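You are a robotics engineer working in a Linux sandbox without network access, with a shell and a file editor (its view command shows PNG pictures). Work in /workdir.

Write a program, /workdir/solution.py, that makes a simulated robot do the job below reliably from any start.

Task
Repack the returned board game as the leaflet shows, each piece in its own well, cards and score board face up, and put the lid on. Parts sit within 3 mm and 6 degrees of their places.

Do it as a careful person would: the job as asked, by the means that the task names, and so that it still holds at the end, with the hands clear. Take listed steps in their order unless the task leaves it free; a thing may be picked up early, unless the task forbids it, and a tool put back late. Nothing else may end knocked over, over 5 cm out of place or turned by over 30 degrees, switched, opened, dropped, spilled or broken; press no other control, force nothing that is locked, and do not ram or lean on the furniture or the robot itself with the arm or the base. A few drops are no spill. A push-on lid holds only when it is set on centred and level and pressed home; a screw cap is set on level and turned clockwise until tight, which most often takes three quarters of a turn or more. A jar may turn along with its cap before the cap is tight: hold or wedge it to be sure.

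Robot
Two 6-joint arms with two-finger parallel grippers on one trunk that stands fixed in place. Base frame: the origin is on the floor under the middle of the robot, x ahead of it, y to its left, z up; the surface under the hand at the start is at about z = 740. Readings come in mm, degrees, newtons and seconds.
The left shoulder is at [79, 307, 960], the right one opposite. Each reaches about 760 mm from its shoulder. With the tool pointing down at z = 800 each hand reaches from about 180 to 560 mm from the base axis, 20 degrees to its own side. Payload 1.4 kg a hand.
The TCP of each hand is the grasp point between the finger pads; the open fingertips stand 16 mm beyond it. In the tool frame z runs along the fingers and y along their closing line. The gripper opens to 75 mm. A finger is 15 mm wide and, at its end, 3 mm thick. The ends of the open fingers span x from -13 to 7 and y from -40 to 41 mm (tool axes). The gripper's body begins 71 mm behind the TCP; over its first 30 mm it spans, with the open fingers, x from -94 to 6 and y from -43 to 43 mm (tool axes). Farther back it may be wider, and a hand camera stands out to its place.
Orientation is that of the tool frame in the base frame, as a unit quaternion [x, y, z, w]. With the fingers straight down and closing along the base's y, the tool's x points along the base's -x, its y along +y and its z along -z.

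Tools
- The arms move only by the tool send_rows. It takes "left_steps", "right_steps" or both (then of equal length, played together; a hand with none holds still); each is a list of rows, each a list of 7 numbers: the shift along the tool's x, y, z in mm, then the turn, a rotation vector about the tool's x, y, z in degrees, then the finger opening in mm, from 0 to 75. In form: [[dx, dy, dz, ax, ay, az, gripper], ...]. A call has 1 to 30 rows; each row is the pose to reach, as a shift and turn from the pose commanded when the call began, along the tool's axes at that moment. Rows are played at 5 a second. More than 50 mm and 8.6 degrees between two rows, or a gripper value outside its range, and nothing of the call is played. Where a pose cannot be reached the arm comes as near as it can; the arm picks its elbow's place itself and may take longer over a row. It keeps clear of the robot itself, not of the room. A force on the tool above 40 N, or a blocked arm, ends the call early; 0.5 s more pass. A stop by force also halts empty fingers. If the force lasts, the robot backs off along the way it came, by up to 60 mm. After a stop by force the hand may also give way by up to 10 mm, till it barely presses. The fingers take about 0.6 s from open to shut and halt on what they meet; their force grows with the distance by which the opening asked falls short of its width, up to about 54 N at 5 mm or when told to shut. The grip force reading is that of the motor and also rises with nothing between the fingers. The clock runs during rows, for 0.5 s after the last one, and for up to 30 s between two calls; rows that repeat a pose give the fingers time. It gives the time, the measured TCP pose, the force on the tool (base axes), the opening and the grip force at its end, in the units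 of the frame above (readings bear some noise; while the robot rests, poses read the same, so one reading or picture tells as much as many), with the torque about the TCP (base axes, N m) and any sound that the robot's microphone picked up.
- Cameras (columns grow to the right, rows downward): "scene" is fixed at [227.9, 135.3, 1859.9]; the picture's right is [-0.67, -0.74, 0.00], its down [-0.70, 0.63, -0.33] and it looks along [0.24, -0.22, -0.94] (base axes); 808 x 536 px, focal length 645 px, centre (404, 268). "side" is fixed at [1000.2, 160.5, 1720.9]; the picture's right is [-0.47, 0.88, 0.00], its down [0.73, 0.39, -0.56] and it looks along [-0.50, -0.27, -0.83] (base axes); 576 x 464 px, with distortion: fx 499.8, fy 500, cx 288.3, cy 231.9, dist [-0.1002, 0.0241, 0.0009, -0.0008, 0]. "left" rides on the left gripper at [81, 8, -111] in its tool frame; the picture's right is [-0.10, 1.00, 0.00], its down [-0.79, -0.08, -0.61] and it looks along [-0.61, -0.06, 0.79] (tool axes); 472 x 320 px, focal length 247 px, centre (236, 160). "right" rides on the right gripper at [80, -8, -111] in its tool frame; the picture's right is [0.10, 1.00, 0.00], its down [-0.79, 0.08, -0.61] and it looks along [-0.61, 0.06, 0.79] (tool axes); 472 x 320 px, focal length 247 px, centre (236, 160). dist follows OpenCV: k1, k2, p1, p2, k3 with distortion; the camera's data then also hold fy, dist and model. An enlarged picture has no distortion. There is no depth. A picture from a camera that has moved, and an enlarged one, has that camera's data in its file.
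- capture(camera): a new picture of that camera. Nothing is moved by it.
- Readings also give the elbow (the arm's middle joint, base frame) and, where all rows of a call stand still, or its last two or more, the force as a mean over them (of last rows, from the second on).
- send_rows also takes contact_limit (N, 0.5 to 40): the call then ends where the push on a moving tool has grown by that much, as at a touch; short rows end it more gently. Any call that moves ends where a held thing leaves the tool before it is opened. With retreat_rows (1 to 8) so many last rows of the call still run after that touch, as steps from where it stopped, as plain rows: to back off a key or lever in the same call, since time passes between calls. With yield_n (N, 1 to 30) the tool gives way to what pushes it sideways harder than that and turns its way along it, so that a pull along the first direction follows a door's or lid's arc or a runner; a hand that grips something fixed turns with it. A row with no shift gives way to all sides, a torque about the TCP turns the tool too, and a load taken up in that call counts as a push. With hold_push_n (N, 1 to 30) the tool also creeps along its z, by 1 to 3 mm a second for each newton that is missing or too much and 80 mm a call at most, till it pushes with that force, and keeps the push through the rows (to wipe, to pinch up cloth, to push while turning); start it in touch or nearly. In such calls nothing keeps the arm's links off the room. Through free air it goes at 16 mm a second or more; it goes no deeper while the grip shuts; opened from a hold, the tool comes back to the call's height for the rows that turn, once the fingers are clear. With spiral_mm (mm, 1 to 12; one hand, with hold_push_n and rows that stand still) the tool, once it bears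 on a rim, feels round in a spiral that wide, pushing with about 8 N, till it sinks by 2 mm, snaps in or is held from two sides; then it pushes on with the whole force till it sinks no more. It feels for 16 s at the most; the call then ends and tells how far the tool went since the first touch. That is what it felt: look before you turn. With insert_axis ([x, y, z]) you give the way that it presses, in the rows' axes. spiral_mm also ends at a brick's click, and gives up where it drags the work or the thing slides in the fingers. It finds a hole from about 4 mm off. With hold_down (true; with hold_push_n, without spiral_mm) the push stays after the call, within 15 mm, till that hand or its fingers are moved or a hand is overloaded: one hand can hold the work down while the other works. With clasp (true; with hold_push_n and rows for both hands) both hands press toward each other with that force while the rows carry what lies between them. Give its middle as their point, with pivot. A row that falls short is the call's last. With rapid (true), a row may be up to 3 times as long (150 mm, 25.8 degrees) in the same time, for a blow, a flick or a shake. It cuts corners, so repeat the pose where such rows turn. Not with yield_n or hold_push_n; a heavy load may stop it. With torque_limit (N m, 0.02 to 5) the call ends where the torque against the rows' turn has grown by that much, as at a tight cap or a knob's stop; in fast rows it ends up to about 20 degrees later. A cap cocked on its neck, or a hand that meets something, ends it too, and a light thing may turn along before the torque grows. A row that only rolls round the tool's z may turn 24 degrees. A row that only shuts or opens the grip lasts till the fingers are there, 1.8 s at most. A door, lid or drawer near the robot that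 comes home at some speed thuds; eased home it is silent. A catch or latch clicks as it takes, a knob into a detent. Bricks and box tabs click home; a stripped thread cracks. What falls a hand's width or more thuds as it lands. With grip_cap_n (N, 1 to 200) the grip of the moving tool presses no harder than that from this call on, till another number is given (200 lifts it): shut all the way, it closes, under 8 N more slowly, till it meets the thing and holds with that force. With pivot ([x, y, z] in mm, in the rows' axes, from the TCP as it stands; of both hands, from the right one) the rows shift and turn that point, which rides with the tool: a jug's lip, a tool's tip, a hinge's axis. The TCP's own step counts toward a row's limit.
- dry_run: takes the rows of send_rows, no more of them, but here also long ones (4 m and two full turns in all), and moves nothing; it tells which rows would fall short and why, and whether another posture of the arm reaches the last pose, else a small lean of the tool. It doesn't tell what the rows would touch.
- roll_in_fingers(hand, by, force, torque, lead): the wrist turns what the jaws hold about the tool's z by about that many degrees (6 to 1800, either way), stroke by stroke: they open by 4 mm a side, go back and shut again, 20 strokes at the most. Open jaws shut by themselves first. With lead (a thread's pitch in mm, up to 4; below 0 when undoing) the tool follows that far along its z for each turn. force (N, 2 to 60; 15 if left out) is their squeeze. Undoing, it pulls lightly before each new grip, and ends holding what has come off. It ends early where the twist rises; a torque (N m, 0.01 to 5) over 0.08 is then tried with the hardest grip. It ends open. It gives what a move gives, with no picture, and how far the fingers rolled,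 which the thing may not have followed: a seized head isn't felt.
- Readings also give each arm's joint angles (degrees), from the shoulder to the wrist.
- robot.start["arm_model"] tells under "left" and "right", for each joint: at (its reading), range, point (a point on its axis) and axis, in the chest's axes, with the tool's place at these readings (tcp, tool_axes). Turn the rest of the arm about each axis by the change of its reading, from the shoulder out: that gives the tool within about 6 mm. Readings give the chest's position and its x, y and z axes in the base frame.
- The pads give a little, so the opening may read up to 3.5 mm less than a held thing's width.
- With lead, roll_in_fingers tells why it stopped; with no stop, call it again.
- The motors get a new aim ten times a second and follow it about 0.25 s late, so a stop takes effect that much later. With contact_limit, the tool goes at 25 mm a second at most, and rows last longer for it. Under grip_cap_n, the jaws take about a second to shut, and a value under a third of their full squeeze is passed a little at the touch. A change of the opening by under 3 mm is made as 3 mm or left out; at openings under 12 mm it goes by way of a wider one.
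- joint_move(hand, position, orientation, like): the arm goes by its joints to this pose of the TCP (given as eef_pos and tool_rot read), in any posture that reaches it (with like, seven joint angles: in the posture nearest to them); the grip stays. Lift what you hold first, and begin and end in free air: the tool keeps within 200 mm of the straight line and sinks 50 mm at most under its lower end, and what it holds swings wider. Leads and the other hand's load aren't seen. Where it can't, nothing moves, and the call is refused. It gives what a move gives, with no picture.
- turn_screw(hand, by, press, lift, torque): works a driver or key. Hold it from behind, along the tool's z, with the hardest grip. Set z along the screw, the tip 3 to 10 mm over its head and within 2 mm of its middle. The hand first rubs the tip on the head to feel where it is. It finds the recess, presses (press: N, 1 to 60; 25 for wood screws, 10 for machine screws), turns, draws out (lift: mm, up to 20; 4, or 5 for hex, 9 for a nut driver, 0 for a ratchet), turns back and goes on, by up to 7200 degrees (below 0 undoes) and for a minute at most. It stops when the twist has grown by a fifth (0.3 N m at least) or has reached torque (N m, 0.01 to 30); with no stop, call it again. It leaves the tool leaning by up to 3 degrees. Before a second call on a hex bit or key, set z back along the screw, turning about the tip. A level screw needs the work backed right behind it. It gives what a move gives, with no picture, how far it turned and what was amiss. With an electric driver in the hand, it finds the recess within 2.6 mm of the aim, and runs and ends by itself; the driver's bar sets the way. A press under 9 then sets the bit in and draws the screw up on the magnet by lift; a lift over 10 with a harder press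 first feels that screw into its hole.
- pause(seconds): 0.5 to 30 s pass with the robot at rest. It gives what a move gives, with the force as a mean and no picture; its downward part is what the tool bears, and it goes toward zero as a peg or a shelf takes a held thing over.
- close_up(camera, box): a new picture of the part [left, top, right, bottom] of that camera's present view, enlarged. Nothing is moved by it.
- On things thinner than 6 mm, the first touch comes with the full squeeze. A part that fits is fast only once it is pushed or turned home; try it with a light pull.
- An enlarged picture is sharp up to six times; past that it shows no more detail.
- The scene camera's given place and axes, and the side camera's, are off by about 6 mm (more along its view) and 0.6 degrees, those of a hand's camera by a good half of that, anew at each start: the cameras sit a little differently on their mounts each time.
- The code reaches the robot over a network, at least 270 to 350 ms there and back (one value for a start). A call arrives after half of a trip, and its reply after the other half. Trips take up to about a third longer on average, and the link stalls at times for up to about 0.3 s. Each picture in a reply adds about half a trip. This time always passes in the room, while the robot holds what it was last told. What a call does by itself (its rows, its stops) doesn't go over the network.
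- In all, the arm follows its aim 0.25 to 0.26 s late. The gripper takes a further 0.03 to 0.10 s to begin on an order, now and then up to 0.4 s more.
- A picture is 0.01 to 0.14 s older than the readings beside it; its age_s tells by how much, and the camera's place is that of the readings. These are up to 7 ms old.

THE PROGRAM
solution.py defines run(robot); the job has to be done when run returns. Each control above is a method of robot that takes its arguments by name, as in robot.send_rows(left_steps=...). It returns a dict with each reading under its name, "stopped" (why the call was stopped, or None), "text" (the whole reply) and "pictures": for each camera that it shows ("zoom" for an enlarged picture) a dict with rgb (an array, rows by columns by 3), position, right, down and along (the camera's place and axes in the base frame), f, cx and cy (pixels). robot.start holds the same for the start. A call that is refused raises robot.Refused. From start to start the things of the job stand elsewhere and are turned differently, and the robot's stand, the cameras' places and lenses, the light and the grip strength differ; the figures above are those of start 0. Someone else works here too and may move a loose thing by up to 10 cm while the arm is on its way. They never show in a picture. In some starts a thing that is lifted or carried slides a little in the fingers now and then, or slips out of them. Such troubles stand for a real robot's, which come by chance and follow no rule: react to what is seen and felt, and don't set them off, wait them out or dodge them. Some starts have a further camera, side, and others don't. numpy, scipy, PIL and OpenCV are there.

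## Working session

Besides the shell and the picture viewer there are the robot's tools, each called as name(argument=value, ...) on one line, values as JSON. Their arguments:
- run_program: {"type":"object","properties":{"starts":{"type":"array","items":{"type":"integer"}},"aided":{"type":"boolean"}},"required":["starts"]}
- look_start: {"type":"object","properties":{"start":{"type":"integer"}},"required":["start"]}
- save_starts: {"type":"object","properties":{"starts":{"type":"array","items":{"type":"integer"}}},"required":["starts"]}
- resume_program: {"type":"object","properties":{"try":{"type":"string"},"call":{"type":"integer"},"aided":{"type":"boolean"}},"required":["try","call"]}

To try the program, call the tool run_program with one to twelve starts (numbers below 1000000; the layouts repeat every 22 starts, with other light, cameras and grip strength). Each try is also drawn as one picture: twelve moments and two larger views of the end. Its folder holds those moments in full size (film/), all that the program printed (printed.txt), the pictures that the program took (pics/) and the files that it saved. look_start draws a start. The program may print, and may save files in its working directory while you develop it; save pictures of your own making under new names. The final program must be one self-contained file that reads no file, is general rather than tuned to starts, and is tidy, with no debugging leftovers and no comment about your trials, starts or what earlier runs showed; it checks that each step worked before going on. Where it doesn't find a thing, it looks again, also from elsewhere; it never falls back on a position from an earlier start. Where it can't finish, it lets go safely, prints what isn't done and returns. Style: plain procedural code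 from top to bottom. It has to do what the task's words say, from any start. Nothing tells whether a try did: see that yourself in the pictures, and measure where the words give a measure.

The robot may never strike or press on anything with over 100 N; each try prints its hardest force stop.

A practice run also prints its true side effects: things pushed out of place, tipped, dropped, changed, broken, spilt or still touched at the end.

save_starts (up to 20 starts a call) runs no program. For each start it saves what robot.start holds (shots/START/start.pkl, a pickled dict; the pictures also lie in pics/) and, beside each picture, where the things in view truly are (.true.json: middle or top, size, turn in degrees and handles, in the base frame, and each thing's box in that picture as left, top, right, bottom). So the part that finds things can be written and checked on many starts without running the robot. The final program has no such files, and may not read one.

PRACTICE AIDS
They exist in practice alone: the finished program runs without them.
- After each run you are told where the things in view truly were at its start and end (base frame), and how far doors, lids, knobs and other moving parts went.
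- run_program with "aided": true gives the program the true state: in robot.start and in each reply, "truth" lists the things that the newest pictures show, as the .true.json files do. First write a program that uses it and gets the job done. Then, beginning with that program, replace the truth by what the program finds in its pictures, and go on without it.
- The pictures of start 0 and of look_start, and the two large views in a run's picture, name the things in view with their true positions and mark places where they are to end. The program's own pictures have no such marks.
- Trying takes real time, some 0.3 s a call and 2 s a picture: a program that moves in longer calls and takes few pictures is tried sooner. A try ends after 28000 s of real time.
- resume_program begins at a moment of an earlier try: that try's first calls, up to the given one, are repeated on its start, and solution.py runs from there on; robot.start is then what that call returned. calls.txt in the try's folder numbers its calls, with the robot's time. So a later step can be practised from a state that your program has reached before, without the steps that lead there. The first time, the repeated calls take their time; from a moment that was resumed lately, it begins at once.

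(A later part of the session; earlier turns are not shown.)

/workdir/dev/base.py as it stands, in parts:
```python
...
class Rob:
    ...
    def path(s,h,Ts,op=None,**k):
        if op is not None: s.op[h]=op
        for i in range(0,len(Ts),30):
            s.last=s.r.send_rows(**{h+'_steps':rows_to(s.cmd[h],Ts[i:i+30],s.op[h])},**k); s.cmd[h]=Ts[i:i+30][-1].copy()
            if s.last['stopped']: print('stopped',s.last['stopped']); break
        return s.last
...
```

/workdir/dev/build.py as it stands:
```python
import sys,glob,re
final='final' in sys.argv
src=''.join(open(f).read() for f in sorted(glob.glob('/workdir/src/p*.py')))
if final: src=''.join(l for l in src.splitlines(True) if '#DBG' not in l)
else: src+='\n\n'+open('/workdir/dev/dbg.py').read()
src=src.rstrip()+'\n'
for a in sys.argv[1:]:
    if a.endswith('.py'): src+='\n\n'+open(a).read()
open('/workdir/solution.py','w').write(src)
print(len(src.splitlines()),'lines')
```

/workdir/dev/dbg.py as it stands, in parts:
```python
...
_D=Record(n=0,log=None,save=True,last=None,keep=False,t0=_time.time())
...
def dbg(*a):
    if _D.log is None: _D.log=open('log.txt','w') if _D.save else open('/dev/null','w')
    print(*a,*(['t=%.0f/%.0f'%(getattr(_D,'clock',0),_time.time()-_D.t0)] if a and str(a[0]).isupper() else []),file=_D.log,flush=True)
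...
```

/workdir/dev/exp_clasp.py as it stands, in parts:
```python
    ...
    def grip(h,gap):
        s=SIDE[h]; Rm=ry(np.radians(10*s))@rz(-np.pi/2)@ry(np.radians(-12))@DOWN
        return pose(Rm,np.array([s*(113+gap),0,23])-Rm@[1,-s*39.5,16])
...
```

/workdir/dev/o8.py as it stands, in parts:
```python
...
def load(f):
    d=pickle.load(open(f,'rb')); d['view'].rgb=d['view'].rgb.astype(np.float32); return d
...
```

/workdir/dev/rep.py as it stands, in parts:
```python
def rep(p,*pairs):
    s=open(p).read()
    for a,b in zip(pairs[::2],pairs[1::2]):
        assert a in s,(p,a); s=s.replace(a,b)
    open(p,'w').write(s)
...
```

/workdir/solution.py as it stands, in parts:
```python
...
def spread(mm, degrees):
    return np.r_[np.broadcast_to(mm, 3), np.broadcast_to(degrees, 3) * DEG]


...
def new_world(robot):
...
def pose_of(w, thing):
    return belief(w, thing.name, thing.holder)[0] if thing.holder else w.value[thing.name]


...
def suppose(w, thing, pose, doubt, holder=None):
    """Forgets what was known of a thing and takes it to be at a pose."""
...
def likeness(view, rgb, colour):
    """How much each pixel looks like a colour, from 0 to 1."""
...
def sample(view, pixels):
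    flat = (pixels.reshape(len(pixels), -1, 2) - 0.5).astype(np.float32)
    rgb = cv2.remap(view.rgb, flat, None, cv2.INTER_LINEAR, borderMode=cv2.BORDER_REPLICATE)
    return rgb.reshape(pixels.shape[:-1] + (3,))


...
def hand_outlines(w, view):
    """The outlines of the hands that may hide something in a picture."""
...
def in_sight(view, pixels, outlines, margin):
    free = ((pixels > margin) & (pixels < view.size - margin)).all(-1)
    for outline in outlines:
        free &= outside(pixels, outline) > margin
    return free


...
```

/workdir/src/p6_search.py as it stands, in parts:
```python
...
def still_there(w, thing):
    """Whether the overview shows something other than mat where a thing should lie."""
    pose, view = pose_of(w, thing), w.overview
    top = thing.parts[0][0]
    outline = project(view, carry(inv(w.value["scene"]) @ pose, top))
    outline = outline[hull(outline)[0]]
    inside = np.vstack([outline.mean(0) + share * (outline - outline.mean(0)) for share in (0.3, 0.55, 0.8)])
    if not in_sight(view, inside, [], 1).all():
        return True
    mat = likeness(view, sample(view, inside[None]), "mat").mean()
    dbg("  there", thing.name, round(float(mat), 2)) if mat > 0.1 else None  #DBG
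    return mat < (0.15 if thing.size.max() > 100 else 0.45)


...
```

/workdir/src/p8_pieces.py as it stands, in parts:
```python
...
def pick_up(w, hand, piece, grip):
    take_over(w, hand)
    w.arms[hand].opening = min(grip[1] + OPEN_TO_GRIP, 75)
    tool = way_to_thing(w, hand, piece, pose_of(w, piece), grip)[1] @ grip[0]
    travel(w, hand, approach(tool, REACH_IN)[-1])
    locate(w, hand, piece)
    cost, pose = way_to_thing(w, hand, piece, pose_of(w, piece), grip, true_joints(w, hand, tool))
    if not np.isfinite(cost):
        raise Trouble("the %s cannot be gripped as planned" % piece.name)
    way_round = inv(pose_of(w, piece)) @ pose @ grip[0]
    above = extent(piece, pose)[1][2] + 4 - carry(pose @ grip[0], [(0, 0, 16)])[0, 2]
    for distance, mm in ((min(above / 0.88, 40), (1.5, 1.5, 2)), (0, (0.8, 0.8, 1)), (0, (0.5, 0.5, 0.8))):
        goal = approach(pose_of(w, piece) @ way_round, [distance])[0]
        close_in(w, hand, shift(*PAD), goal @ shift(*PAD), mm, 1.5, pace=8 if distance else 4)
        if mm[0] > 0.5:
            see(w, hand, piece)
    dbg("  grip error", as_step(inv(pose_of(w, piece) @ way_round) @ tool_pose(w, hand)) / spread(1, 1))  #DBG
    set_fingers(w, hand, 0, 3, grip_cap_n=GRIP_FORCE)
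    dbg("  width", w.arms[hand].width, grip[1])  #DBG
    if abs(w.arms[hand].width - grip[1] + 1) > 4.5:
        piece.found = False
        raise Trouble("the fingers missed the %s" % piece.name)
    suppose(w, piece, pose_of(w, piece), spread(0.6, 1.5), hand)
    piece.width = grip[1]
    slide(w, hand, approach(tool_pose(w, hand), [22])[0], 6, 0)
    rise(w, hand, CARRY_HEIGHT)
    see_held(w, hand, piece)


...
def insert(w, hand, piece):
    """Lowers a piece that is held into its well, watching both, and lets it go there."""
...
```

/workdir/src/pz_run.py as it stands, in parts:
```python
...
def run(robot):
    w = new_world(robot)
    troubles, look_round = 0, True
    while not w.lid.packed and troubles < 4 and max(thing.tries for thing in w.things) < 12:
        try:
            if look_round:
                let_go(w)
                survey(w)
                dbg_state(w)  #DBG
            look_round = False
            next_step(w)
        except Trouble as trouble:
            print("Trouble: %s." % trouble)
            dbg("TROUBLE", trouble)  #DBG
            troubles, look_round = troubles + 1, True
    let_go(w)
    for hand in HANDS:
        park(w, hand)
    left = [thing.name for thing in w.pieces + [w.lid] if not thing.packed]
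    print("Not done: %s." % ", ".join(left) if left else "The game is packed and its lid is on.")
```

```bash
cd /workdir && cut -c1-190 runs/020_start0/log.txt | grep -v '^search' | sed -n '20,200p'
```

```text
  fit 20 left box f247 n413 share 0.84 step [-1.49 -1.14 -1.77] [ 0.13  0.28 -0.1 ] chi 1.0 
  fit 21 left box f247 n545 share 0.90 step [-0.02  0.85 -0.46] [ 0.07 -0.08  0.01] chi 0.8 
  fit 22 right box f247 n608 share 0.87 step [ -6.77  -0.91 -11.88] [1.15 0.98 0.33] chi 1.6 
  fit 23 right box f247 n647 share 0.89 step [-0.79  0.15 -0.49] [ 0.04 -0.06 -0.02] chi 0.4 
  fit 24 right box f247 n493 share 0.81 step [ 0.76 -1.79  0.47] [-0.19  0.1  -0.07] chi 0.9 
  fit 25 right box f247 n419 share 0.86 step [-0.31 -0.71 -0.26] [ 0.09  0.29 -0.13] chi 1.0 
  fit 26 right box f247 n532 share 0.86 step [-1.8   0.59 -0.74] [-0.3   0.13  0.09] chi 1.1 
  fit 27 right box f247 n474 share 0.78 step [-0.03  0.14 -0.53] [ 0.08  0.07 -0.13] chi 0.7 
  fit 28 left box f247 n536 share 0.89 step [ 0.77  0.92 -0.2 ] [0.11 0.21 0.16] chi 0.1 
  fit 29 left box f247 n679 share 0.96 step [-0.38 -0.8  -0.3 ] [-0.22  0.1  -0.26] chi 0.7 
  fit 30 left box f247 n610 share 0.91 step [-0.92 -2.08  2.19] [-0.04 -0.3  -0.02] chi 1.0 
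  fit 31 left box f247 n605 share 0.92 step [-0.48 -1.21  0.74] [ 0.13 -0.23 -0.02] chi 1.0 
  fit 32 left box f247 n414 share 0.84 step [-1.2  -0.69 -1.54] [ 0.02  0.22 -0.08] chi 0.8 
  fit 33 left box f247 n545 share 0.89 step [-0.17  1.22 -0.71] [ 0.08 -0.1   0.03] chi 1.1 
  fit 34 right box f247 n604 share 0.88 step [0.   0.08 0.19] [ 0.21 -0.32 -0.12] chi 0.3 
  fit 35 right box f247 n647 share 0.90 step [-1.42  2.06 -0.17] [0.16 0.18 0.1 ] chi 0.5 
  fit 36 right box f247 n491 share 0.81 step [-0.21 -0.26 -0.22] [-0.16  0.12  0.09] chi 0.7 
  fit 37 right box f247 n414 share 0.86 step [-0.17  0.02 -0.16] [ 0.01  0.12 -0.08] chi 0.5 
  fit 38 right box f247 n530 share 0.86 step [-1.35  0.09 -0.59] [-0.23  0.05  0.01] chi 0.8 
  fit 39 right box f247 n472 share 0.78 step [-0.01  0.08 -0.36] [-0.05  0.06 -0.08] chi 0.5 
  fit 40 left None f575 n104 share 0.96 step [-0.77  1.12  4.78] [-0.07 -0.1  -0.22] chi 3.3 
  fit 41 left None f707 n100 share 0.84 step [-0.07  0.02  0.05] [-0.01 -0.08 -0.01] chi 0.8 
  fit 42 right None f598 n104 share 0.86 step [ 0.35 -0.48  2.86] [ 0.15  0.02 -0.15] chi 2.3 
  fit 43 right None f744 n100 share 0.86 step [-0.08 -0.05  0.07] [-0.01 -0.07  0.1 ] chi 1.2 
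  fit 44 scene box f2054 n703 share 0.92 step [-1.28  1.61  0.99] [ 0.13 -0.06  0.02] chi 0.5 
left off [ 0.54 -0.55 -0.11 -1.46 -0.36 -1.06] base [-3.47  3.46  3.14  0.2  -0.56 -0.14] mount [  76.85    4.66 -103.94] given [  79.81    7.96 -111.01]
right off [ 0.34 -0.02 -0.3   0.88  1.37  0.84] base [ 2.14  0.23  1.85 -0.03 -0.65  0.09] mount [  79.73  -10.4  -110.08] given [  79.82   -8.44 -110.09]
    box (array([519.26, -90.71, 740.02]), np.float64(-90.1), np.float64(1.0)) 
    lid (array([ 546.92, -427.05,  756.03]), np.float64(106.2), np.float64(1.0)) 
    orange cards (array([651.93, -48.6 , 748.96]), np.float64(140.6), np.float64(1.0)) 
    purple cards (array([453.97, 296.84, 748.98]), np.float64(108.2), np.float64(1.0)) 
    tub (array([537.38, 128.24, 752.99]), np.float64(0.0), np.float64(1.0)) 
    timer (array([535.48, 255.35, 774.99]), np.float64(-0.0), np.float64(1.0)) 
    first die (array([343.67, -60.53, 749.  ]), np.float64(5.4), np.float64(1.0)) 
    second die (array([ 475.15, -232.89,  749.  ]), np.float64(60.4), np.float64(1.0)) 
    green pawn (array([539.41, 181.41, 756.  ]), np.float64(0.0), np.float64(1.0)) 
    red pawn (array([453.7 , 135.83, 756.  ]), np.float64(-0.0), np.float64(1.0)) 
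    blue pawn (array([629.95, 105.71, 756.  ]), np.float64(-0.0), np.float64(1.0)) 
    yellow pawn (array([590.75, 268.59, 756.  ]), np.float64(-0.0), np.float64(1.0)) 
    score board (array([ 286.36, -283.25,  746.04]), np.float64(-58.0), np.float64(1.0)) 
leaflet (array([ 876.28, -190.59,  890.  ]), np.float64(2.0), array([150.  , 228.74, 150.  ]))
BOX 4.6 [310.   0.] ['first die'] t=118/61
STAGE first die 0.6 right [ 410. -280.  749.] t=118/62
  there timer 0.3
  again first die 0.73 [ 0.61 -1.56  0.   -0.05  0.05 -5.38]
  fit 45 right first die f918 n153 share 0.87 step [ 0.1  -1.97  0.43] [ 0.31  0.17 -0.31] chi 1.3 
  fit 46 right first die f1254 n149 share 0.95 step [0.45 0.76 0.36] [ 0.18 -0.04  0.07] chi 1.0 
  fit 47 right first die f1161 n149 share 0.93 step [0.46 0.12 0.01] [-0.02 -0.08  0.07] chi 0.7 
  grip error [-0.12  0.34  0.73  0.51  0.03 -0.24]
  width 17.6 18
  fit 48 right first die f1152 n79 share 1.00 step [-0.51  1.16 -0.4 ] [-0.53 -2.77  0.15] chi 2.7 
  fit 49 right first die f1163 n78 share 1.00 step [ 0.07 -0.    0.43] [0.36 1.15 0.18] chi 2.0 
  touch 3 0.684683209245577 [-0.4  0.1  7.7]
  again first die 0.78 [ 1.5 -1.5  0.   0.   0.   0. ]
  fit 50 right first die f765 n149 share 0.97 step [ 1.08 -1.6   0.38] [ 0.03  0.08 -0.  ] chi 0.7 
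BOX 1.6 [310.   0.] [] t=167/87
DRAG right 46 [-57.41 -74.    47.66] 15.0 t=167/87
  there box 0.18
  there timer 0.3
TROUBLE the box is not where it was t=180/90
  there timer 0.3
  fit 51 scene box f1952 n703 share 0.91 step [-1.12 -0.08  0.11] [ 0.03 -0.03  0.59] chi 0.4 REJECT
  fit 52 scene box f1952 n703 share 0.42 step [-1.07 -0.14 -0.04] [ 0.04 -0.01  0.61] chi 0.4 REJECT
  fit 53 scene box f1952 n703 share 0.91 step [-1.12 -0.07  0.11] [ 0.03 -0.03  0.58] chi 0.3 
left off [ 0.53 -0.57 -0.09 -1.47 -0.36 -1.06] base [-3.97  4.04  2.77  0.18 -0.57 -0.13] mount [  76.86    4.66 -103.94] given [  79.81    7.96 -111.01]
right off [ 0.42  0.07 -0.24  0.8   1.4   0.94] base [ 1.69  0.52  1.92 -0.12 -0.75  0.11] mount [  79.76  -10.29 -110.07] given [  79.82   -8.44 -110.09]
    box (array([518.84, -90.16, 740.  ]), np.float64(-90.1), np.float64(1.0)) 
    lid (array([ 546.92, -427.05,  756.03]), np.float64(106.2), np.float64(1.0)) 
    orange cards (array([651.93, -48.6 , 748.96]), np.float64(140.6), np.float64(1.0)) 
    purple cards (array([453.97, 296.84, 748.98]), np.float64(108.2), np.float64(1.0)) 
    tub (array([537.38, 128.24, 752.99]), np.float64(0.0), np.float64(1.0)) 
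    timer (array([535.48, 255.35, 774.99]), np.float64(-0.0), np.float64(1.0)) 
    first die (array([ 410.84, -281.08,  749.04]), np.float64(0.0), np.float64(1.0)) 
    second die (array([ 475.15, -232.89,  749.  ]), np.float64(60.4), np.float64(1.0)) 
    green pawn (array([539.41, 181.41, 756.  ]), np.float64(0.0), np.float64(1.0)) 
    red pawn (array([453.7 , 135.83, 756.  ]), np.float64(-0.0), np.float64(1.0)) 
    blue pawn (array([629.95, 105.71, 756.  ]), np.float64(-0.0), np.float64(1.0)) 
    yellow pawn (array([590.75, 268.59, 756.  ]), np.float64(-0.0), np.float64(1.0)) 
    score board (array([ 286.36, -283.25,  746.04]), np.float64(-58.0), np.float64(1.0)) 
leaflet (array([ 876.28, -190.59,  890.  ]), np.float64(2.0), array([150.  , 228.74, 150.  ]))
BOX 1.6 [310.   0.] [] t=187/101
DRAG right 46 [-57.41 -74.    47.66] 15.0 t=187/101
  there timer 0.3
  again box 0.83 [ 2.5  0.   0.  -0.  -0.  -0. ]
  fit 54 right box f320 n289 share 0.90 step [-0.32 -1.75 -0.3 ] [-0.19 -0.11 -0.2 ] chi 1.1 
  fit 55 right box f247 n280 share 0.88 step [-0.67  0.38  0.18] [ 0.02 -0.01  0.15] chi 1.0 
  there timer 0.29
  again box 0.71 [-4.8  1.4  0.   0.   0.   2. ]
  fit 56 right box f247 n295 share 0.83 step [ 1.32 -1.9   0.1 ] [-0.   -0.01  0.33] chi 0.4 
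BOX 0.1 [310.   0.] [] t=229/122
DRAG left 50 [  0. -74.  48.] 0.0 t=229/122
  there timer 0.29
  again box 0.82 [ 2.4  -0.72  0.   -0.    0.   -0.  ]
  fit 57 left box f321 n412 share 0.94 step [ 0.49  1.62 -0.08] [ 0.35 -0.06  0.07] chi 1.2 
  fit 58 left box f247 n353 share 0.92 step [ 0.2   0.15 -0.23] [-0.03 -0.11  0.04] chi 0.7 
  there timer 0.3
  again box 0.91 [-2.5  -0.02  0.    0.    0.    0.  ]
  fit 59 left box f296 n403 share 0.97 step [0.38 0.06 0.93] [0.07 0.03 0.4 ] chi 1.1 
PACK orange cards inf None None t=266/139
STAGE orange cards 2.7 right [ 490. -120.  749.] t=266/139
  there timer 0.37
  there score board 0.12
  again orange cards 0.72 [ 0.63  6.39  0.03 -0.09  0.06 -2.97]
  fit 60 right orange cards f618 n146 share 0.99 step [-2.76 -2.08 -1.55] [-0.12  0.16 -0.5 ] chi 1.0 
  fit 61 right orange cards f767 n114 share 0.82 step [-0.06 -0.47  0.25] [-0.15  0.03  0.01] chi 1.2 
  fit 62 right orange cards f711 n114 share 0.82 step [-0.68  1.4  -0.71] [-0.03  0.15  0.1 ] chi 1.4 
  grip error [ 4.76  1.75  1.24 -0.73 -0.36 -0.22]
  width 65.6 66
  fit 63 right orange cards f724 n98 share 0.85 step [-0.16  0.6  -0.85] [ 0.08 -0.01 -0.19] chi 1.6 
TROUBLE a pose is out of the right hand's reach t=305/152
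  there timer 0.29
  fit 64 scene orange cards f3867 n138 share 0.99 step [ 1.14  0.14 -0.92] [-0.08  0.31 -2.9 ] chi 2.1 
left off [ 0.47 -0.59 -0.2  -1.43 -0.39 -1.24] base [-3.83  4.    2.3   0.16 -0.47 -0.12] mount [  76.94    4.66 -103.86] given [  79.81    7.96 -111.01]
right off [ 0.35  0.14 -0.42  1.    1.36  0.97] base [ 1.72  1.12  1.05 -0.15 -0.7   0.09] mount [  79.85  -10.4  -110.07] given [  79.82   -8.44 -110.09]
    box (array([310.64,   0.93, 740.08]), np.float64(89.9), np.float64(1.0)) 
    lid (array([ 546.92, -427.05,  756.03]), np.float64(106.2), np.float64(1.0)) 
    orange cards (array([643.89, -57.67, 748.96]), np.float64(140.0), np.float64(1.0)) 
    purple cards (array([453.97, 296.84, 748.98]), np.float64(108.2), np.float64(1.0)) 
    tub (array([537.38, 128.24, 752.99]), np.float64(0.0), np.float64(1.0)) 
    timer (array([535.48, 255.35, 774.99]), np.float64(-0.0), np.float64(1.0)) 
    first die (array([ 411.16, -280.83,  749.03]), np.float64(-0.1), np.float64(1.0)) 
    second die (array([ 475.15, -232.89,  749.  ]), np.float64(60.4), np.float64(1.0)) 
    green pawn (array([539.41, 181.41, 756.  ]), np.float64(0.0), np.float64(1.0)) 
    red pawn (array([453.7 , 135.83, 756.  ]), np.float64(-0.0), np.float64(1.0)) 
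    blue pawn (array([629.95, 105.71, 756.  ]), np.float64(-0.0), np.float64(1.0)) 
    yellow pawn (array([590.75, 268.59, 756.  ]), np.float64(-0.0), np.float64(1.0)) 
    score board (array([ 286.36, -283.25,  746.04]), np.float64(-58.0), np.float64(1.0)) 
leaflet (array([ 876.28, -190.59,  890.  ]), np.float64(2.0), array([150.  , 228.74, 150.  ]))
PACK orange cards inf None None t=316/157
STAGE orange cards 2.4 right [ 490. -120.  749.] t=316/157
  there timer 0.4
  there score board 0.12
  again orange cards 0.85 [ 0.28  3.2   0.03 -0.08  0.06 -2.35]
  fit 65 right orange cards f621 n146 share 0.99 step [-2.44 -0.59 -0.92] [-0.08  0.06 -0.25] chi 1.2 
  fit 66 right orange cards f766 n127 share 0.97 step [-0.87 -0.62 -0.39] [-0.13  0.01 -0.06] chi 1.3 
  fit 67 right orange cards f727 n114 share 0.78 step [-0.63  1.36  0.  ] [-0.04  0.06  0.12] chi 1.3 
  grip error [-0.59 -0.42 -0.15 -0.54  0.09 -0.3 ]
  width 65.3 66
  fit 68 right orange cards f718 n106 share 0.94 step [2.49 0.34 1.48] [ 0.07 -0.01  0.58] chi 4.6 
TROUBLE a pose is out of the right hand's reach t=345/166
  there timer 0.29
  fit 69 scene orange cards f3867 n137 share 0.99 step [-0.26 -0.14 -0.7 ] [-0.05  0.26 -3.03] chi 1.8 
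left off [ 0.51 -0.59 -0.21 -1.42 -0.39 -1.26] base [-3.3   4.02  2.28  0.17 -0.48 -0.13] mount [  76.95    4.66 -103.85] given [  79.81    7.96 -111.01]
right off [ 0.3   0.11 -0.44  1.09  1.35  0.97] base [ 1.93  1.23  0.4  -0.14 -0.73  0.08] mount [  79.9   -10.38 -110.09] given [  79.82   -8.44 -110.09]
    box (array([310.95,   0.79, 740.08]), np.float64(89.8), np.float64(1.0)) 
    lid (array([ 546.92, -427.05,  756.03]), np.float64(106.2), np.float64(1.0)) 
    orange cards (array([642.38, -63.96, 748.97]), np.float64(139.9), np.float64(1.0)) 
    purple cards (array([453.97, 296.84, 748.98]), np.float64(108.2), np.float64(1.0)) 
    tub (array([537.38, 128.24, 752.99]), np.float64(0.0), np.float64(1.0)) 
    timer (array([535.48, 255.35, 774.99]), np.float64(-0.0), np.float64(1.0)) 
    first die (array([ 411.36, -280.9 ,  749.03]), np.float64(-0.1), np.float64(1.0)) 
    second die (array([ 475.15, -232.89,  749.  ]), np.float64(60.4), np.float64(1.0)) 
    green pawn (array([539.41, 181.41, 756.  ]), np.float64(0.0), np.float64(1.0)) 
    red pawn (array([453.7 , 135.83, 756.  ]), np.float64(-0.0), np.float64(1.0)) 
    blue pawn (array([629.95, 105.71, 756.  ]), np.float64(-0.0), np.float64(1.0)) 
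    yellow pawn (array([590.75, 268.59, 756.  ]), np.float64(-0.0), np.float64(1.0)) 
    score board (array([ 286.36, -283.25,  746.04]), np.float64(-58.0), np.float64(1.0)) 
leaflet (array([ 876.28, -190.59,  890.  ]), np.float64(2.0), array([150.  , 228.74, 150.  ]))
PACK orange cards inf None None t=356/171
STAGE orange cards 2.2 right [ 490. -120.  749.] t=356/171
  there timer 0.39
  there score board 0.1
  again orange cards 0.86 [ 1.74  1.46  0.03 -0.07  0.06 -2.23]
  fit 70 right orange cards f621 n147 share 1.00 step [-1.65 -1.07 -0.07] [-0.06 -0.03 -0.31] chi 0.9 
  fit 71 right orange cards f773 n127 share 0.95 step [-1.25  1.63  0.09] [-0.08 -0.02  0.08] chi 1.7 
  fit 72 right orange cards f725 n102 share 0.75 step [ 0.11 -0.63 -0.1 ] [-0.02  0.02 -0.05] chi 0.5 
  grip error [ 1.54  0.28  1.02 -0.65  0.18  0.04]
  width 65.6 66
  fit 73 right orange cards f730 n101 share 0.92 step [0.3  0.6  1.25] [-0.12  0.07  0.31] chi 2.2 
TROUBLE a pose is out of the right hand's reach t=384/180
```

View /workdir/runs/020_start0/film.png

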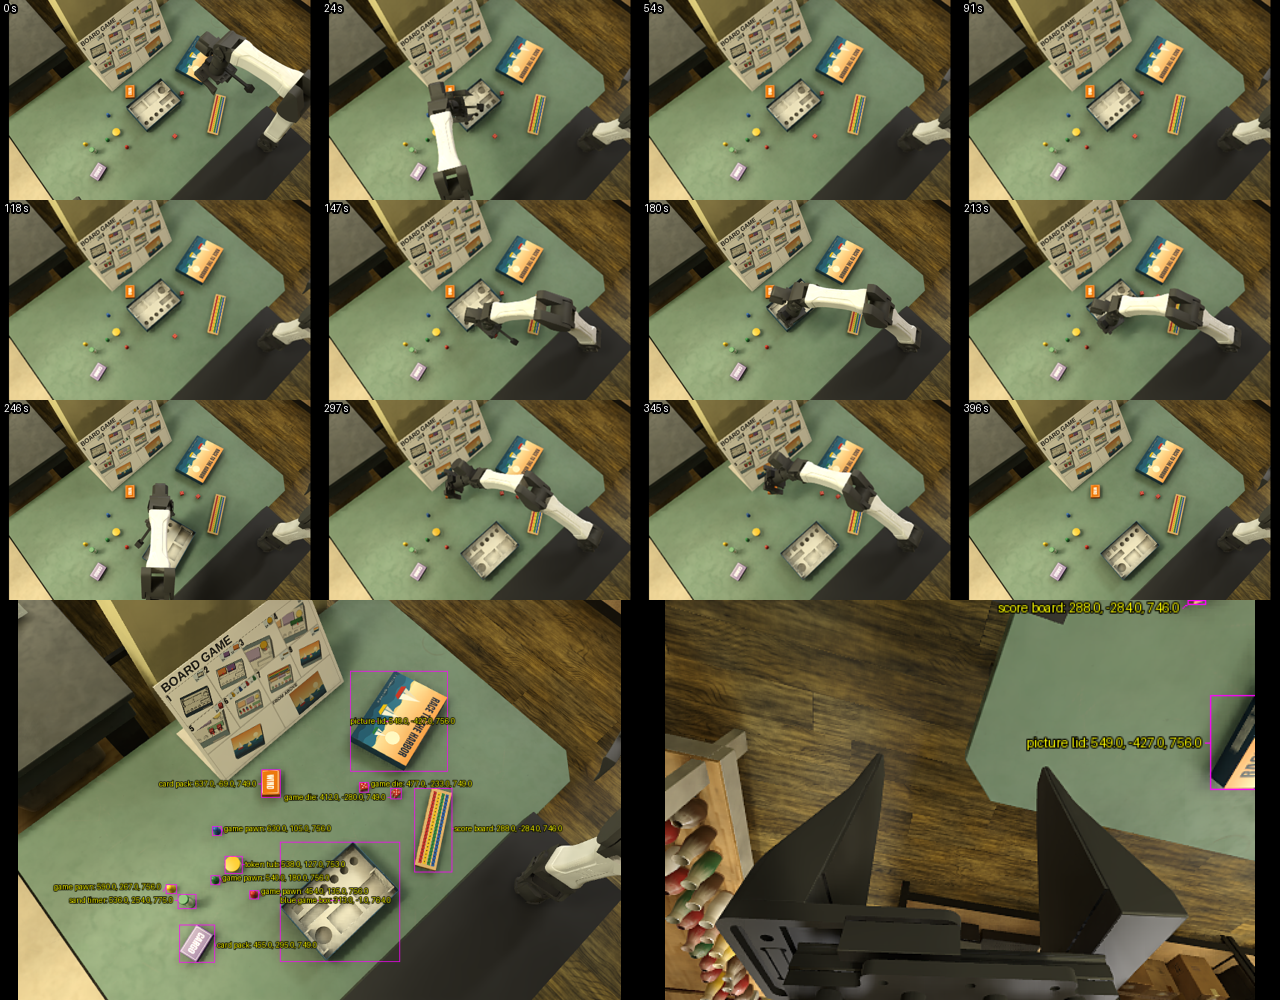

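```bash
cd /workdir && head -12 runs/020_start0/calls.txt | cut -c1-150; tail -3 runs/020_start0/calls.txt | cut -c1-150; ls runs/020_start0 | head; ls runs/020_start0/pics | wc -l; cat dev/rep.py; du -sh runs; df -h /workdir | tail -1
```

```text
1 1.6 s joint_move
2 3.6 s joint_move
3 3.9 s capture
4 7.5 s close_up
5 8.4 s close_up
6 9.1 s close_up
7 9.7 s close_up
8 10.6 s close_up
9 11.6 s close_up
10 12.5 s close_up
11 13.4 s close_up
12 14.2 s close_up
189 388.4 s send_rows
190 395.0 s send_rows
191 396.1 s joint_move
calls.txt
dbg
film
film.png
log.txt
pics
printed.txt
solution.py
148
def rep(p,*pairs):
    s=open(p).read()
    for a,b in zip(pairs[::2],pairs[1::2]):
        assert a in s,(p,a); s=s.replace(a,b)
    open(p,'w').write(s)
def cut(p,a,b,new):
    s=open(p).read(); i=s.index(a); j=s.index(b,i) if b else len(s); open(p,'w').write(s[:i]+new+s[j:])
519M	runs
/dev/vda        252G  2.2G   79G   3% /
```

```bash
cd /workdir && python - <<'E'
import sys; sys.path.insert(0,'dev')
from rep import *
rep('src/p8_pieces.py',"""    suppose(w, piece, pose_of(w, piece), spread(0.6, 1.5), hand)
""","""    suppose(w, piece, pose_of(w, piece) @ way_round @ inv(grip[0]), spread(0.6, 1.5), hand)
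""")
rep('src/p6_search.py',"""    if not in_sight(view, inside, [], 1).all():
        return True
    mat = likeness(view, sample(view, inside[None]), "mat").mean()
    dbg("  there", thing.name, round(float(mat), 2)) if mat > 0.1 else None  #DBG
    return mat < (0.15 if thing.size.max() > 100 else 0.45)
""","""    if not in_sight(view, inside, [], 1).all():
        return True
    mat = (likeness(view, sample(view, inside[None]), "mat") * in_sight(view, inside, hand_outlines(w, view), 4)).mean()
    dbg("  there", thing.name, round(float(mat), 2)) if mat > 0.42 or (mat > 0.15 and thing.size.max() > 100) else None  #DBG
    return mat < (0.25 if thing.size.max() > 100 else 0.55)
""")
rep('src/pz_run.py',"""            look_round = False
""","""            look_round = False
            dbg_save(w)  #DBG
""","""    troubles, look_round = 0, True
""","""    troubles, look_round = 0, True
    look_round = dbg_load(w)  #DBG
""","""    w = new_world(robot)
""","""    robot = _Count(robot)  #DBG
    w = new_world(robot)
""")
open('dev/dbg.py','a').write('''
_D.resume=None
class _Count:
    def __init__(s,robot):
        s._r=robot; s._n=0; s.start=robot.start; s.Refused=robot.Refused
        if _D.resume: s._n=_D.resume[1]; s.start=_pickle.load(open(_D.resume[0]+'/state/start.pkl','rb'))
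        _os.makedirs('state',exist_ok=True); _pickle.dump({k:v for k,v in s.start.items()},open('state/start.pkl','wb'))
    def __getattr__(s,k):
        f=getattr(s._r,k)
        def g(**kw):
            s._n+=1; _D.calls=s._n
            r=f(**kw)
            for key in r:
                if 'sound' in key or 'heard' in key: dbg('  sound',key,r[key])
            return r
        return g
_STATIC=('parts','marks','solids','rests','turns','grips','seat','rim','size','edges','kinds','round')
def dbg_save(w):
    d={k:v for k,v in w.__dict__.items() if k not in ('robot','box','lid','pieces','things')}
    th=[{k:v for k,v in t.__dict__.items() if k not in _STATIC} for t in w.things]
    _pickle.dump((d,th),open('state/%04d.pkl'%w.robot._n,'wb')); dbg('== state',w.robot._n)
def dbg_load(w):
    if not _D.resume: return True
    d,th=_pickle.load(open('%s/state/%04d.pkl'%_D.resume,'rb')); w.__dict__.update(d)
    for t,x in zip(w.things,th): t.__dict__.update(x)
    return False
''')
rep('dev/build.py',"""open('/workdir/solution.py'""","""for a in sys.argv[1:]:
    if re.fullmatch(r'\\d+:\\d+',a):
        r,n=map(int,a.split(':')); d=glob.glob('/workdir/runs/%03d_*'%r)[0]; src+='_D.resume=(%r,%d)\\n'%(d,n); print(d)
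open('/workdir/solution.py'""")
open('dev/log.sh','w').write('''# usage: log.sh run [grep -v pattern]
f=$(ls -d /workdir/runs/$(printf %03d $1)_*)/log.txt
sed -n '/^leaflet\\|^== state/,$p' $f | grep -v '^search\\|^    [a-z]\\|^left off\\|^right off\\|^leaflet' | grep -v "${2:-@@@}" | sed 's/  */ /g; s/\\[ /[/g; s/ \\]/]/g' | cut -c1-150
''')
E
python dev/build.py
```

```text
2068 lines
```

run_program(starts=[0])

```text
start 0: the program ran to its end; ended at 894 s after 531 calls; force stops 0; side effects: none; picture: runs/021_start0/film.png
truly, at the start (base frame, mm): blue game box middle [520.0, -90.0, 764.0], turned -90.0 degrees; game pawn middle [540.0, 180.0, 756.0], turned 149.0 degrees; game pawn middle [454.0, 135.0, 756.0], turned -132.0 degrees; game pawn middle [630.0, 105.0, 756.0], turned -15.0 degrees; game pawn middle [590.0, 267.0, 756.0], turned -69.0 degrees; game die middle [345.0, -62.0, 749.0], turned 5.0 degrees; game die middle [477.0, -233.0, 749.0], turned -30.0 degrees; sand timer middle [536.0, 254.0, 775.0], turned -60.0 degrees; token tub middle [538.0, 127.0, 753.0], turned 75.0 degrees; card pack middle [653.0, -49.0, 749.0], turned 141.0 degrees; card pack middle [455.0, 295.0, 749.0], turned 108.0 degrees; score board middle [288.0, -284.0, 746.0], turned -58.0 degrees; picture lid middle [549.0, -427.0, 756.0], turned 106.0 degrees
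truly, at the end (base frame, mm): blue game box middle [311.0, -1.0, 764.0], turned 89.0 degrees; game pawn middle [540.0, 180.0, 756.0], turned 149.0 degrees; game pawn middle [454.0, 135.0, 756.0], turned -132.0 degrees; game pawn middle [630.0, 105.0, 756.0], turned -15.0 degrees; game pawn middle [590.0, 267.0, 756.0], turned -69.0 degrees; game die middle [363.0, 44.0, 762.0], turned 89.0 degrees; game die middle [476.0, -233.0, 749.0], turned -29.0 degrees; sand timer middle [329.0, 60.0, 761.0], turned 180.0 degrees; token tub middle [281.0, 78.0, 759.0], turned -76.0 degrees; card pack middle [279.0, -63.0, 763.0], turned -91.0 degrees; card pack middle [280.0, 13.0, 763.0], turned -91.0 degrees; score board middle [288.0, -284.0, 746.0], turned -58.0 degrees; picture lid middle [549.0, -427.0, 756.0], turned 106.0 degrees
Trouble: the orange cards has not settled in its well.
Trouble: the purple cards has not settled in its well.
Trouble: the purple cards cannot be gripped as planned.
Trouble: the second die is not held so that it can go into its well.
Not done: second die, green pawn, red pawn, blue pawn, yellow pawn, score board, lid.
```

```bash
cd /workdir && sh dev/log.sh 21 | sed -n '/PACK orange/,$p' | head -170
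```

```text
PACK orange cards inf None None t=239/135
STAGE orange cards 2.7 right [490. -120. 749.] t=239/136
 again orange cards 0.74 [-1.12 4.95 0.03 -0.08 0.06 -2.99]
 fit 57 right orange cards f625 n146 share 1.00 step [-1.96 -3.27 -1.15] [-0.06 0.07 -0.56] chi 0.9 
 fit 58 right orange cards f775 n111 share 0.83 step [0.39 -0.24 0.87] [-0.07 -0.09 0.02] chi 1.0 
 fit 59 right orange cards f710 n115 share 0.84 step [0.31 0.75 -1.26] [0.03 0.19 -0.17] chi 3.0 
 grip error [-0.54 -0.46 0.92 -0.65 -0.48 -0.91]
 width 65.6 66
 fit 60 right orange cards f706 n102 share 0.85 step [2.39 0.19 0.59] [0.02 -0.11 -0.43] chi 3.8 
 fit 61 right orange cards f715 n101 share 0.87 step [0.25 0.13 -0.12] [-0.11 0.19 -0.09] chi 0.8 
 touch 3 0.7052408047850349 [-4.7 -2.6 6.5]
 again orange cards 0.79 [2.27 3.93 0. 0. 0. 1.76]
 fit 62 right orange cards f571 n129 share 0.71 step [3.96 -1.03 0.25] [-0.34 0.3 -0.44] chi 2.4 
== state 141
PACK orange cards 0.0 right 0.0 t=295/158
 there timer 0.46
 again orange cards 0.82 [-0. 0. -0.1 0.19 0.05 2.21]
 fit 63 right orange cards f551 n146 share 0.99 step [-0.3 0.29 0.14] [-0.12 -0.1 0.44] chi 0.7 
 fit 64 right orange cards f594 n138 share 0.94 step [1.18 0.37 0.03] [0.39 -0.08 0.1] chi 2.0 
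 fit 65 right orange cards f556 n136 share 0.76 step [0.27 0.38 0.11] [0.1 -0.03 0.07] chi 0.8 
 grip error [-0.08 0.65 0.49 -0.09 0.38 0.21]
 width 44.4 45
 fit 66 right orange cards f561 n99 share 0.73 step [1.35 1.1 -1.41] [-2.98 -2.44 -0.03] chi 4.2 
 fit 67 right orange cards f556 n95 share 0.99 step [-0.44 -0.26 1.45] [-3.24 -0.57 -0.11] chi 4.7 
 fit 68 right box f298 n365 share 0.82 step [0.88 -1.25 0.85] [-0.03 -0.25 0.29] chi 1.9 
 fit 69 right box f247 n336 share 0.89 step [1.03 0.64 0.56] [0.16 -0.11 -0.1] chi 1.1 
 fit 70 right orange cards f558 n61 share 1.00 step [-0.01 -0.06 0.14] [-0.13 0.06 0.06] chi 0.5 
 fit 71 right orange cards f420 n61 share 0.89 step [-0.04 -0.08 -0.02] [0.36 -0.03 -0.09] chi 1.1 
 fit 72 right box f420 n156 share 0.96 step [0.37 -0.23 0.22] [0.01 -0.08 -0.08] chi 0.7 
 look [-0.75 0.09 0.07] [-0.03 -0.28 0.97] [0.3 0.6 1.2]
 fit 73 right orange cards f419 n55 share 0.91 step [0.2 -0.19 0.09] [-0.37 0.19 0.18] chi 2.1 
 fit 74 right box f419 n167 share 0.91 step [0.52 -0.05 0.] [-0.01 -0.02 -0.01] chi 0.8 
 look [-0.54 0.29 0.21] [-0.9 0.65 -5.01] [-1.8 -1.9 2.1]
 fit 75 right orange cards f419 n55 share 0.98 step [0.18 -0.18 0.2] [-0.53 0.18 0.08] chi 2.1 
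 fit 76 right box f419 n165 share 0.88 step [0.26 0.14 0.11] [0.02 -0.02 -0.01] chi 0.4 
 look [-0.29 0.94 0.28] [-1.03 0.5 -6.76] [-3.4 -4.1 1.2]
 fit 77 right box f247 n408 share 0.84 step [-0.17 0.52 0.16] [0.08 0.01 0.12] chi 0.9 
 fit 78 right box f563 n120 share 0.91 step [0.01 -0.28 0.33] [-0.07 -0.08 -0.01] chi 1.6 
 fit 79 right orange cards f563 n103 share 0.95 step [-0.2 -2.93 2.1] [0.28 -0.1 0.15] chi 1.6 
SEAT orange cards False [-2.86 0.12 2.07] [-0.09 -0.3 0.15] t=351/187
TROUBLE the orange cards has not settled in its well t=351/187
== state 184
PACK orange cards 0.0 left 0.0 t=359/191
 again orange cards 0.82 [2.29 -2.25 -0.02 0. 0. 0.]
 fit 80 left orange cards f534 n115 share 0.85 step [1.24 3.58 -0.16] [3.27 0.54 -0.1] chi 1.9 
 fit 81 left orange cards f575 n107 share 0.91 step [-0.52 0.22 -0.65] [-0.57 -0.05 -0.27] chi 2.0 
 fit 82 left orange cards f531 n104 share 0.93 step [-0.32 -0.03 -0.35] [-0.62 0.01 -0.09] chi 1.9 
 grip error [-0.85 0.14 0.58 -0.02 0.96 -0.67]
 width 44.4 45
 fit 83 left orange cards f531 n98 share 0.78 step [-0.02 -0.29 -1.97] [0.39 0.62 0.04] chi 3.0 
 fit 84 left orange cards f536 n98 share 0.77 step [0.09 -0.29 -0.53] [-0.02 -0.27 0.18] chi 1.4 
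 fit 85 left box f247 n234 share 0.94 step [0.01 0.41 0.5] [0.03 -0.04 0.06] chi 0.7 
 fit 86 left box f247 n233 share 0.91 step [-0.61 0.23 0.59] [0.01 0.02 -0.01] chi 1.2 
 fit 87 left orange cards f538 n95 share 0.00 step [0.43 -0.18 0.77] [-2.6 -0.49 0.47] chi 6.9 REJECT
 fit 88 left orange cards f538 n95 share 0.95 step [0.4 0.23 1.22] [-4.38 -1.5 0.8] chi 0.9 
 fit 89 left orange cards f397 n93 share 0.80 step [0.14 0.02 0.05] [0.36 0.02 -0.08] chi 1.3 
 fit 90 left box f397 n139 share 0.94 step [-0.63 1.8 0.49] [0.24 0.05 0.04] chi 2.2 
 look [-0.16 0.04 0.38] [-2.98 -1.4 2.69] [-4.3 8.4 0.8]
 fit 91 left orange cards f398 n94 share 0.93 step [-0.11 -0.03 -0.11] [-0.25 0.26 -0.17] chi 1.2 
 fit 92 left box f398 n123 share 0.92 step [-0.14 -0.23 0.78] [0.11 -0.3 -0.15] chi 2.6 
 look [-0.96 0.24 0.24] [2.44 0.77 1.08] [-2.8 5.5 -0.9]
 fit 93 left orange cards f398 n93 share 0.94 step [0.08 -0.01 0.05] [0.06 -0.15 0.22] chi 0.9 
 fit 94 left box f398 n138 share 0.93 step [-0.38 0.64 0.27] [0.14 -0.09 0.08] chi 1.6 
 look [-0.53 -0.42 0.4] [-1.83 -1.88 2.91] [0.5 -0.1 0.5]
 fit 95 left orange cards f398 n94 share 0.88 step [-0.08 -0.01 -0.06] [0.01 0.23 -0.25] chi 1.0 
 fit 96 left box f398 n124 share 0.91 step [-0.35 -0.44 0.56] [0.04 -0.2 -0.14] chi 2.1 
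 look [-1.33 0.52 0.22] [3.53 1.07 0.43] [1.2 -3.3 -3.]
 fit 97 left orange cards f398 n64 share 0.83 step [-0.11 0.03 -0.19] [-0.08 0.03 0.03] chi 1.1 
 fit 98 left box f398 n121 share 0.93 step [0.08 -0.49 -0.53] [-0.02 -0.12 0.02] chi 1.5 
 look [-1.33 0.5 0.21] [2.6 0.53 -1.8] [-5.2 7.7 3.3]
 fit 99 left orange cards f398 n94 share 0.81 step [0.08 -0.05 0.12] [0.67 -0.03 0.03] chi 1.8 
 fit 100 left box f398 n144 share 0.92 step [-0.92 0.51 0.29] [0.18 -0.02 -0.03] chi 1.8 
 look [-0.82 0.19 0.21] [-2.97 -3. 5.51] [-5.5 9. 0.8]
 fit 101 left orange cards f399 n89 share 0.91 step [0.03 -0.01 0.02] [0.17 0.28 -0.26] chi 1.1 
 fit 102 left box f399 n122 share 0.91 step [-1.27 -0.05 0.4] [0.16 -0.02 -0.35] chi 3.1 
 look [-1.72 1.43 0.24] [5.95 0.95 -1.45] [5.7 -9.7 -0.3]
 fit 103 left orange cards f399 n92 share 0.85 step [0.23 0.15 -0.02] [-0.27 -0.09 0.63] chi 2.7 
 fit 104 left box f399 n137 share 0.96 step [-0.5 0.14 0.53] [0.22 -0.18 -0.42] chi 3.2 
 look [-0.43 0.42 0.97] [1.26 -0.97 1.88] [0. -1.8 -1.1]
 fit 105 left orange cards f397 n93 share 0.95 step [-0.13 -0.02 0.05] [-0.16 -0.24 -0.23] chi 1.4 
 fit 106 left box f397 n130 share 0.96 step [-1.06 -0.56 0.57] [0.08 -0.09 -0.35] chi 2.8 
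 look [-0.1 0.57 -0.37] [3. -2. 1.11] [3.2 -6.9 -3.1]
 fit 107 left orange cards f398 n63 share 0.79 step [0.04 -0.01 0.06] [0.51 0.18 -0.18] chi 1.5 
 fit 108 left box f398 n134 share 0.98 step [-0.4 -0.04 0.43] [0.07 -0.07 -0.18] chi 1.6 
 look [0.02 0.65 0.11] [0.19 -1.08 -2.57] [0.7 -2.1 1.6]
 fit 109 left orange cards f398 n61 share 0.90 step [0.06 0.08 0.04] [0. -0.12 0.01] chi 0.7 
 fit 110 left box f398 n129 share 0.98 step [-0.7 0.53 0.05] [0.15 0.03 -0.1] chi 1.4 
 look [0.2 0.52 0.12] [0.6 -0.83 -5.99] [1.8 -3. 2.3]
 fit 111 left box f247 n254 share 0.84 step [-1.21 0.24 0.4] [0.13 0.12 -0.21] chi 2.2 
 fit 112 left box f544 n98 share 0.98 step [0.12 0.05 0.23] [-0.05 -0.02 -0.03] chi 1.3 
 fit 113 left orange cards f544 n110 share 0.88 step [0.54 0.5 -0.77] [-2.55 -0.13 0.62] chi 0.9 
SEAT orange cards True [0.5 -0.52 -0.78] [-0.17 2.54 0.63] t=455/244
== state 254
PACK purple cards 0.2 left 0.0 t=455/244
 again purple cards 0.87 [0.73 -5.02 0.02 0. 0.01 -2.39]
 fit 114 left purple cards f512 n147 share 1.00 step [4.04 0.1 2.47] [0.44 -0.05 0.03] chi 2.1 
 fit 115 left purple cards f568 n138 share 0.99 step [0.01 -0.71 0.02] [0.04 0.07 -0.14] chi 0.9 
 fit 116 left purple cards f531 n136 share 1.00 step [-0.11 0.12 0.21] [-0.04 -0.01 -0.09] chi 0.9 
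 grip error [-0.29 1.22 0.83 -0.51 -0.21 0.16]
 width 44.4 45
 fit 117 left purple cards f529 n113 share 0.73 step [1.13 0.91 0.13] [-0.03 -0.05 -0.07] chi 2.3 
 fit 118 left purple cards f531 n112 share 0.79 step [-0.28 0.31 1.06] [1.89 -0.24 0.14] chi 2.3 
 fit 119 left box f305 n311 share 0.93 step [0.01 -1.01 -0.1] [-0.16 -0. -0.44] chi 2.8 
 fit 120 left box f247 n283 share 0.89 step [-0.18 -0.67 -0.05] [-0.09 0.03 -0.2] chi 1.3 
 fit 121 left purple cards f532 n111 share 0.71 step [0.07 0.07 0.04] [-0.05 -0.11 0.08] chi 0.4 
 fit 122 left purple cards f398 n112 share 0.62 step [-0.05 0.19 0.14] [-0.1 0.21 0.23] chi 1.4 
 fit 123 left box f398 n147 share 0.97 step [-0.03 -0.75 0.33] [-0.15 -0.02 -0.19] chi 1.6 
 look [0.25 0.52 -0.22] [1.75 -0.05 1.39] [-3.5 4.5 1.7]
 fit 124 left purple cards f397 n111 share 0.62 step [0.01 -0.07 0.05] [-0.08 0.05 -0.31] chi 1.1 
 fit 125 left box f397 n161 share 0.91 step [0.09 -0.12 0.34] [-0.09 0.01 -0.09] chi 1.3 
 look [0.25 0.13 -0.69] [-0.41 -0.17 1.3] [4.1 -5.7 -0.8]
 fit 126 left purple cards f397 n80 share 0.51 step [0.01 -0.02 0.06] [-0.11 -0.48 -0.29] chi 1.6 REJECT
 fit 127 left purple cards f397 n80 share 0.65 step [2.12 -5.9 -7.87] [-7.52 -1.95 0.83] chi 4.2 
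 fit 128 left box f397 n165 share 0.90 step [0.41 0.58 -1.92] [-0.03 0.14 -0.] chi 4.1 
 look [2.78 -7.24 0.31] [-6.14 -2. -8.32] [-1.5 1.5 12.7]
 fit 129 left purple cards f418 n80 share 0.00 step [-0.33 -1.83 -0.29] [-2.14 -0.54 -0.09] chi 11.1 REJECT
 fit 130 left purple cards f418 n80 share 0.74 step [-0.97 -0.27 0.07] [-7.19 1.15 -1.54] chi 1.3 
 fit 131 left box f418 n138 share 0.98 step [-0.84 1.07 -0.31] [0.17 0.18 -0.16] chi 1.9 
 look [-1.02 -8.86 -1.07] [-5.37 -0.78 -7.94] [-3.1 3.8 6.7]
 fit 132 left box f247 n326 share 0.92 step [-0.63 0.43 0.25] [0.1 0.08 -0.12] chi 1.4 
 fit 133 left box f553 n127 share 0.81 step [0.11 0.01 0.27] [-0.07 0.05 0.04] chi 1.3 
 fit 134 left purple cards f553 n106 share 0.65 step [2.27 -2.24 4.31] [7.15 -7.07 -2.2] chi 3.9 
SEAT purple cards False [-2.18 -2.3 4.3] [-6.93 -7.27 -2.23] t=522/276
TROUBLE the purple cards has not settled in its well t=522/276
== state 301
PACK purple cards 0.2 right 10.0 t=530/280
 again purple cards 0.89 [-2.25 -0.14 -0.27 -0. 0. -0.]
 fit 135 right purple cards f556 n114 share 1.00 step [-0.2 1.73 -1.48] [-5.81 -2.57 1.02] chi 2.3 
TROUBLE the purple cards cannot be gripped as planned t=539/283
== state 307
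PACK purple cards 0.3 left 10.0 t=546/286
 again purple cards 0.88 [-0.06 2.24 -0.39 -0. 0. -0.]
 fit 136 left purple cards f635 n103 share 0.99 step [0.92 -1.05 1.34] [-2.1 -0.24 0.07] chi 1.0 
 fit 137 left purple cards f715 n100 share 0.92 step [-0.76 -1.18 -0.25] [-0.09 -0.18 -0.17] chi 1.8 
 fit 138 left purple cards f648 n87 share 0.95 step [-0.11 -0.7 0.13] [-0.16 0.1 -0.11] chi 1.1 
 grip error [0.3 0.65 0.98 -0.94 -0.03 0.14]
 width 65.6 66
 fit 139 left purple cards f649 n100 share 0.99 step [-0.4 0.65 0.09] [0.13 0.9 0.07] chi 1.3 
 fit 140 left purple cards f647 n100 share 0.90 step [-0.02 -0.02 0.11] [0.2 0.39 0.05] chi 0.9 
 fit 141 left box f247 n384 share 0.83 step [-1.44 -2.22 0.25] [-0.35 0.07 -0.25] chi 2.7 
 fit 142 left box f247 n351 share 0.84 step [-0.69 -1.02 0.28] [-0.22 0.04 -0.13] chi 1.8 
 fit 143 left purple cards f647 n100 share 0.80 step [0.02 0.08 -0.1] [-0.08 -0.31 -0.01] chi 0.7 
 fit 144 left purple cards f462 n101 share 0.92 step [-0.19 0.02 -0.23] [0.17 -0.46 0.12] chi 2.1 
 fit 145 left box f462 n140 share 0.94 step [-0.14 -1.38 0.94] [-0.21 0.05 -0.04] chi 2.4 
 look [0.93 1.29 0.3] [1.71 1.13 -0.15] [2.7 -1.6 -0.1]
 fit 146 left purple cards f462 n100 share 0.95 step [0.09 -0.03 0.17] [-0.09 0.12 -0.13] chi 1.3 
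 fit 147 left box f462 n145 share 0.95 step [-0.82 -0.08 -0.69] [-0. 0.2 -0.09] chi 1.8 
 look [1.34 0.68 0.14] [-2. -2.17 3.79] [-4.3 4.7 0.7]
 fit 148 left purple cards f462 n100 share 0.86 step [-0.01 0.01 -0.] [0.04 -0.06 0.06] chi 0.2 
 fit 149 left box f462 n137 share 0.87 step [-0.12 -0.87 0.55] [-0.16 0.03 -0.01] chi 1.5 
 look [0.89 1.24 0.13] [1.21 1.72 1.01] [1.9 -1.7 0.7]
 fit 150 left purple cards f462 n100 share 0.95 step [-0.01 -0.01 0.07] [-0.13 0.13 -0.08] chi 0.6 
 fit 151 left box f462 n145 share 0.94 step [-0.15 -0.03 0.26] [-0.03 0.04 -0.03] chi 0.9 
 look [1.02 0.84 0.06] [-0.6 -0.05 1.99] [-3.4 3.2 -1.4]
 fit 152 left purple cards f462 n57 share 0.98 step [-0.03 -0.01 0.01] [-0.04 -0.02 -0.08] chi 0.3 
 fit 153 left box f462 n122 share 0.90 step [0.12 -0.85 0.63] [-0.15 0.01 -0.01] chi 1.5 
 look [0.74 1.05 0.] [0.02 0.48 -4.07] [-5.5 4.1 2.4]
 fit 154 left purple cards f462 n57 share 0.98 step [-0.02 0.01 0.01] [0.03 -0.09 0.03] chi 0.3 
 fit 155 left box f462 n125 share 0.94 step [-0.12 -0.1 -0.08] [-0.04 0.06 -0.] chi 0.9 
 look [0.96 1. 0.04] [-0.69 -0.27 -3.85] [-5.5 4.1 2.4]
 fit 156 left box f247 n412 share 0.85 step [-0.32 -0.57 -0.06] [-0.03 -0.07 -0.17] chi 1.4 
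 fit 157 left box f663 n72 share 0.99 step [-0.25 0.12 0.34] [0.03 0.08 -0.] chi 1.7 
 fit 158 left purple cards f663 n99 share 0.98 step [0.28 -0.49 0.06] [0.11 -0.15 0.1] chi 0.5 
SEAT purple cards True [-0.48 -0.28 0.05] [-0.15 -0.11 0.09] t=613/320
== state 356
PACK tub 0.4 left 10.0 t=613/320
 again tub 0.94 [0. 1.5 0.01 -0.01 0.01 -0.]
 fit 159 left tub f743 n160 share 0.96 step [0.03 0.86 -0.17] [0.02 0.01 0.01] chi 0.2 
 fit 160 left tub f865 n158 share 0.98 step [-0.37 -0.16 0.18] [-0.05 -0.01 -0.02] chi 0.6 
 fit 161 left tub f779 n159 share 0.97 step [1.08 0.7 1.38] [-0.12 -0.19 0.08] chi 2.0 
```

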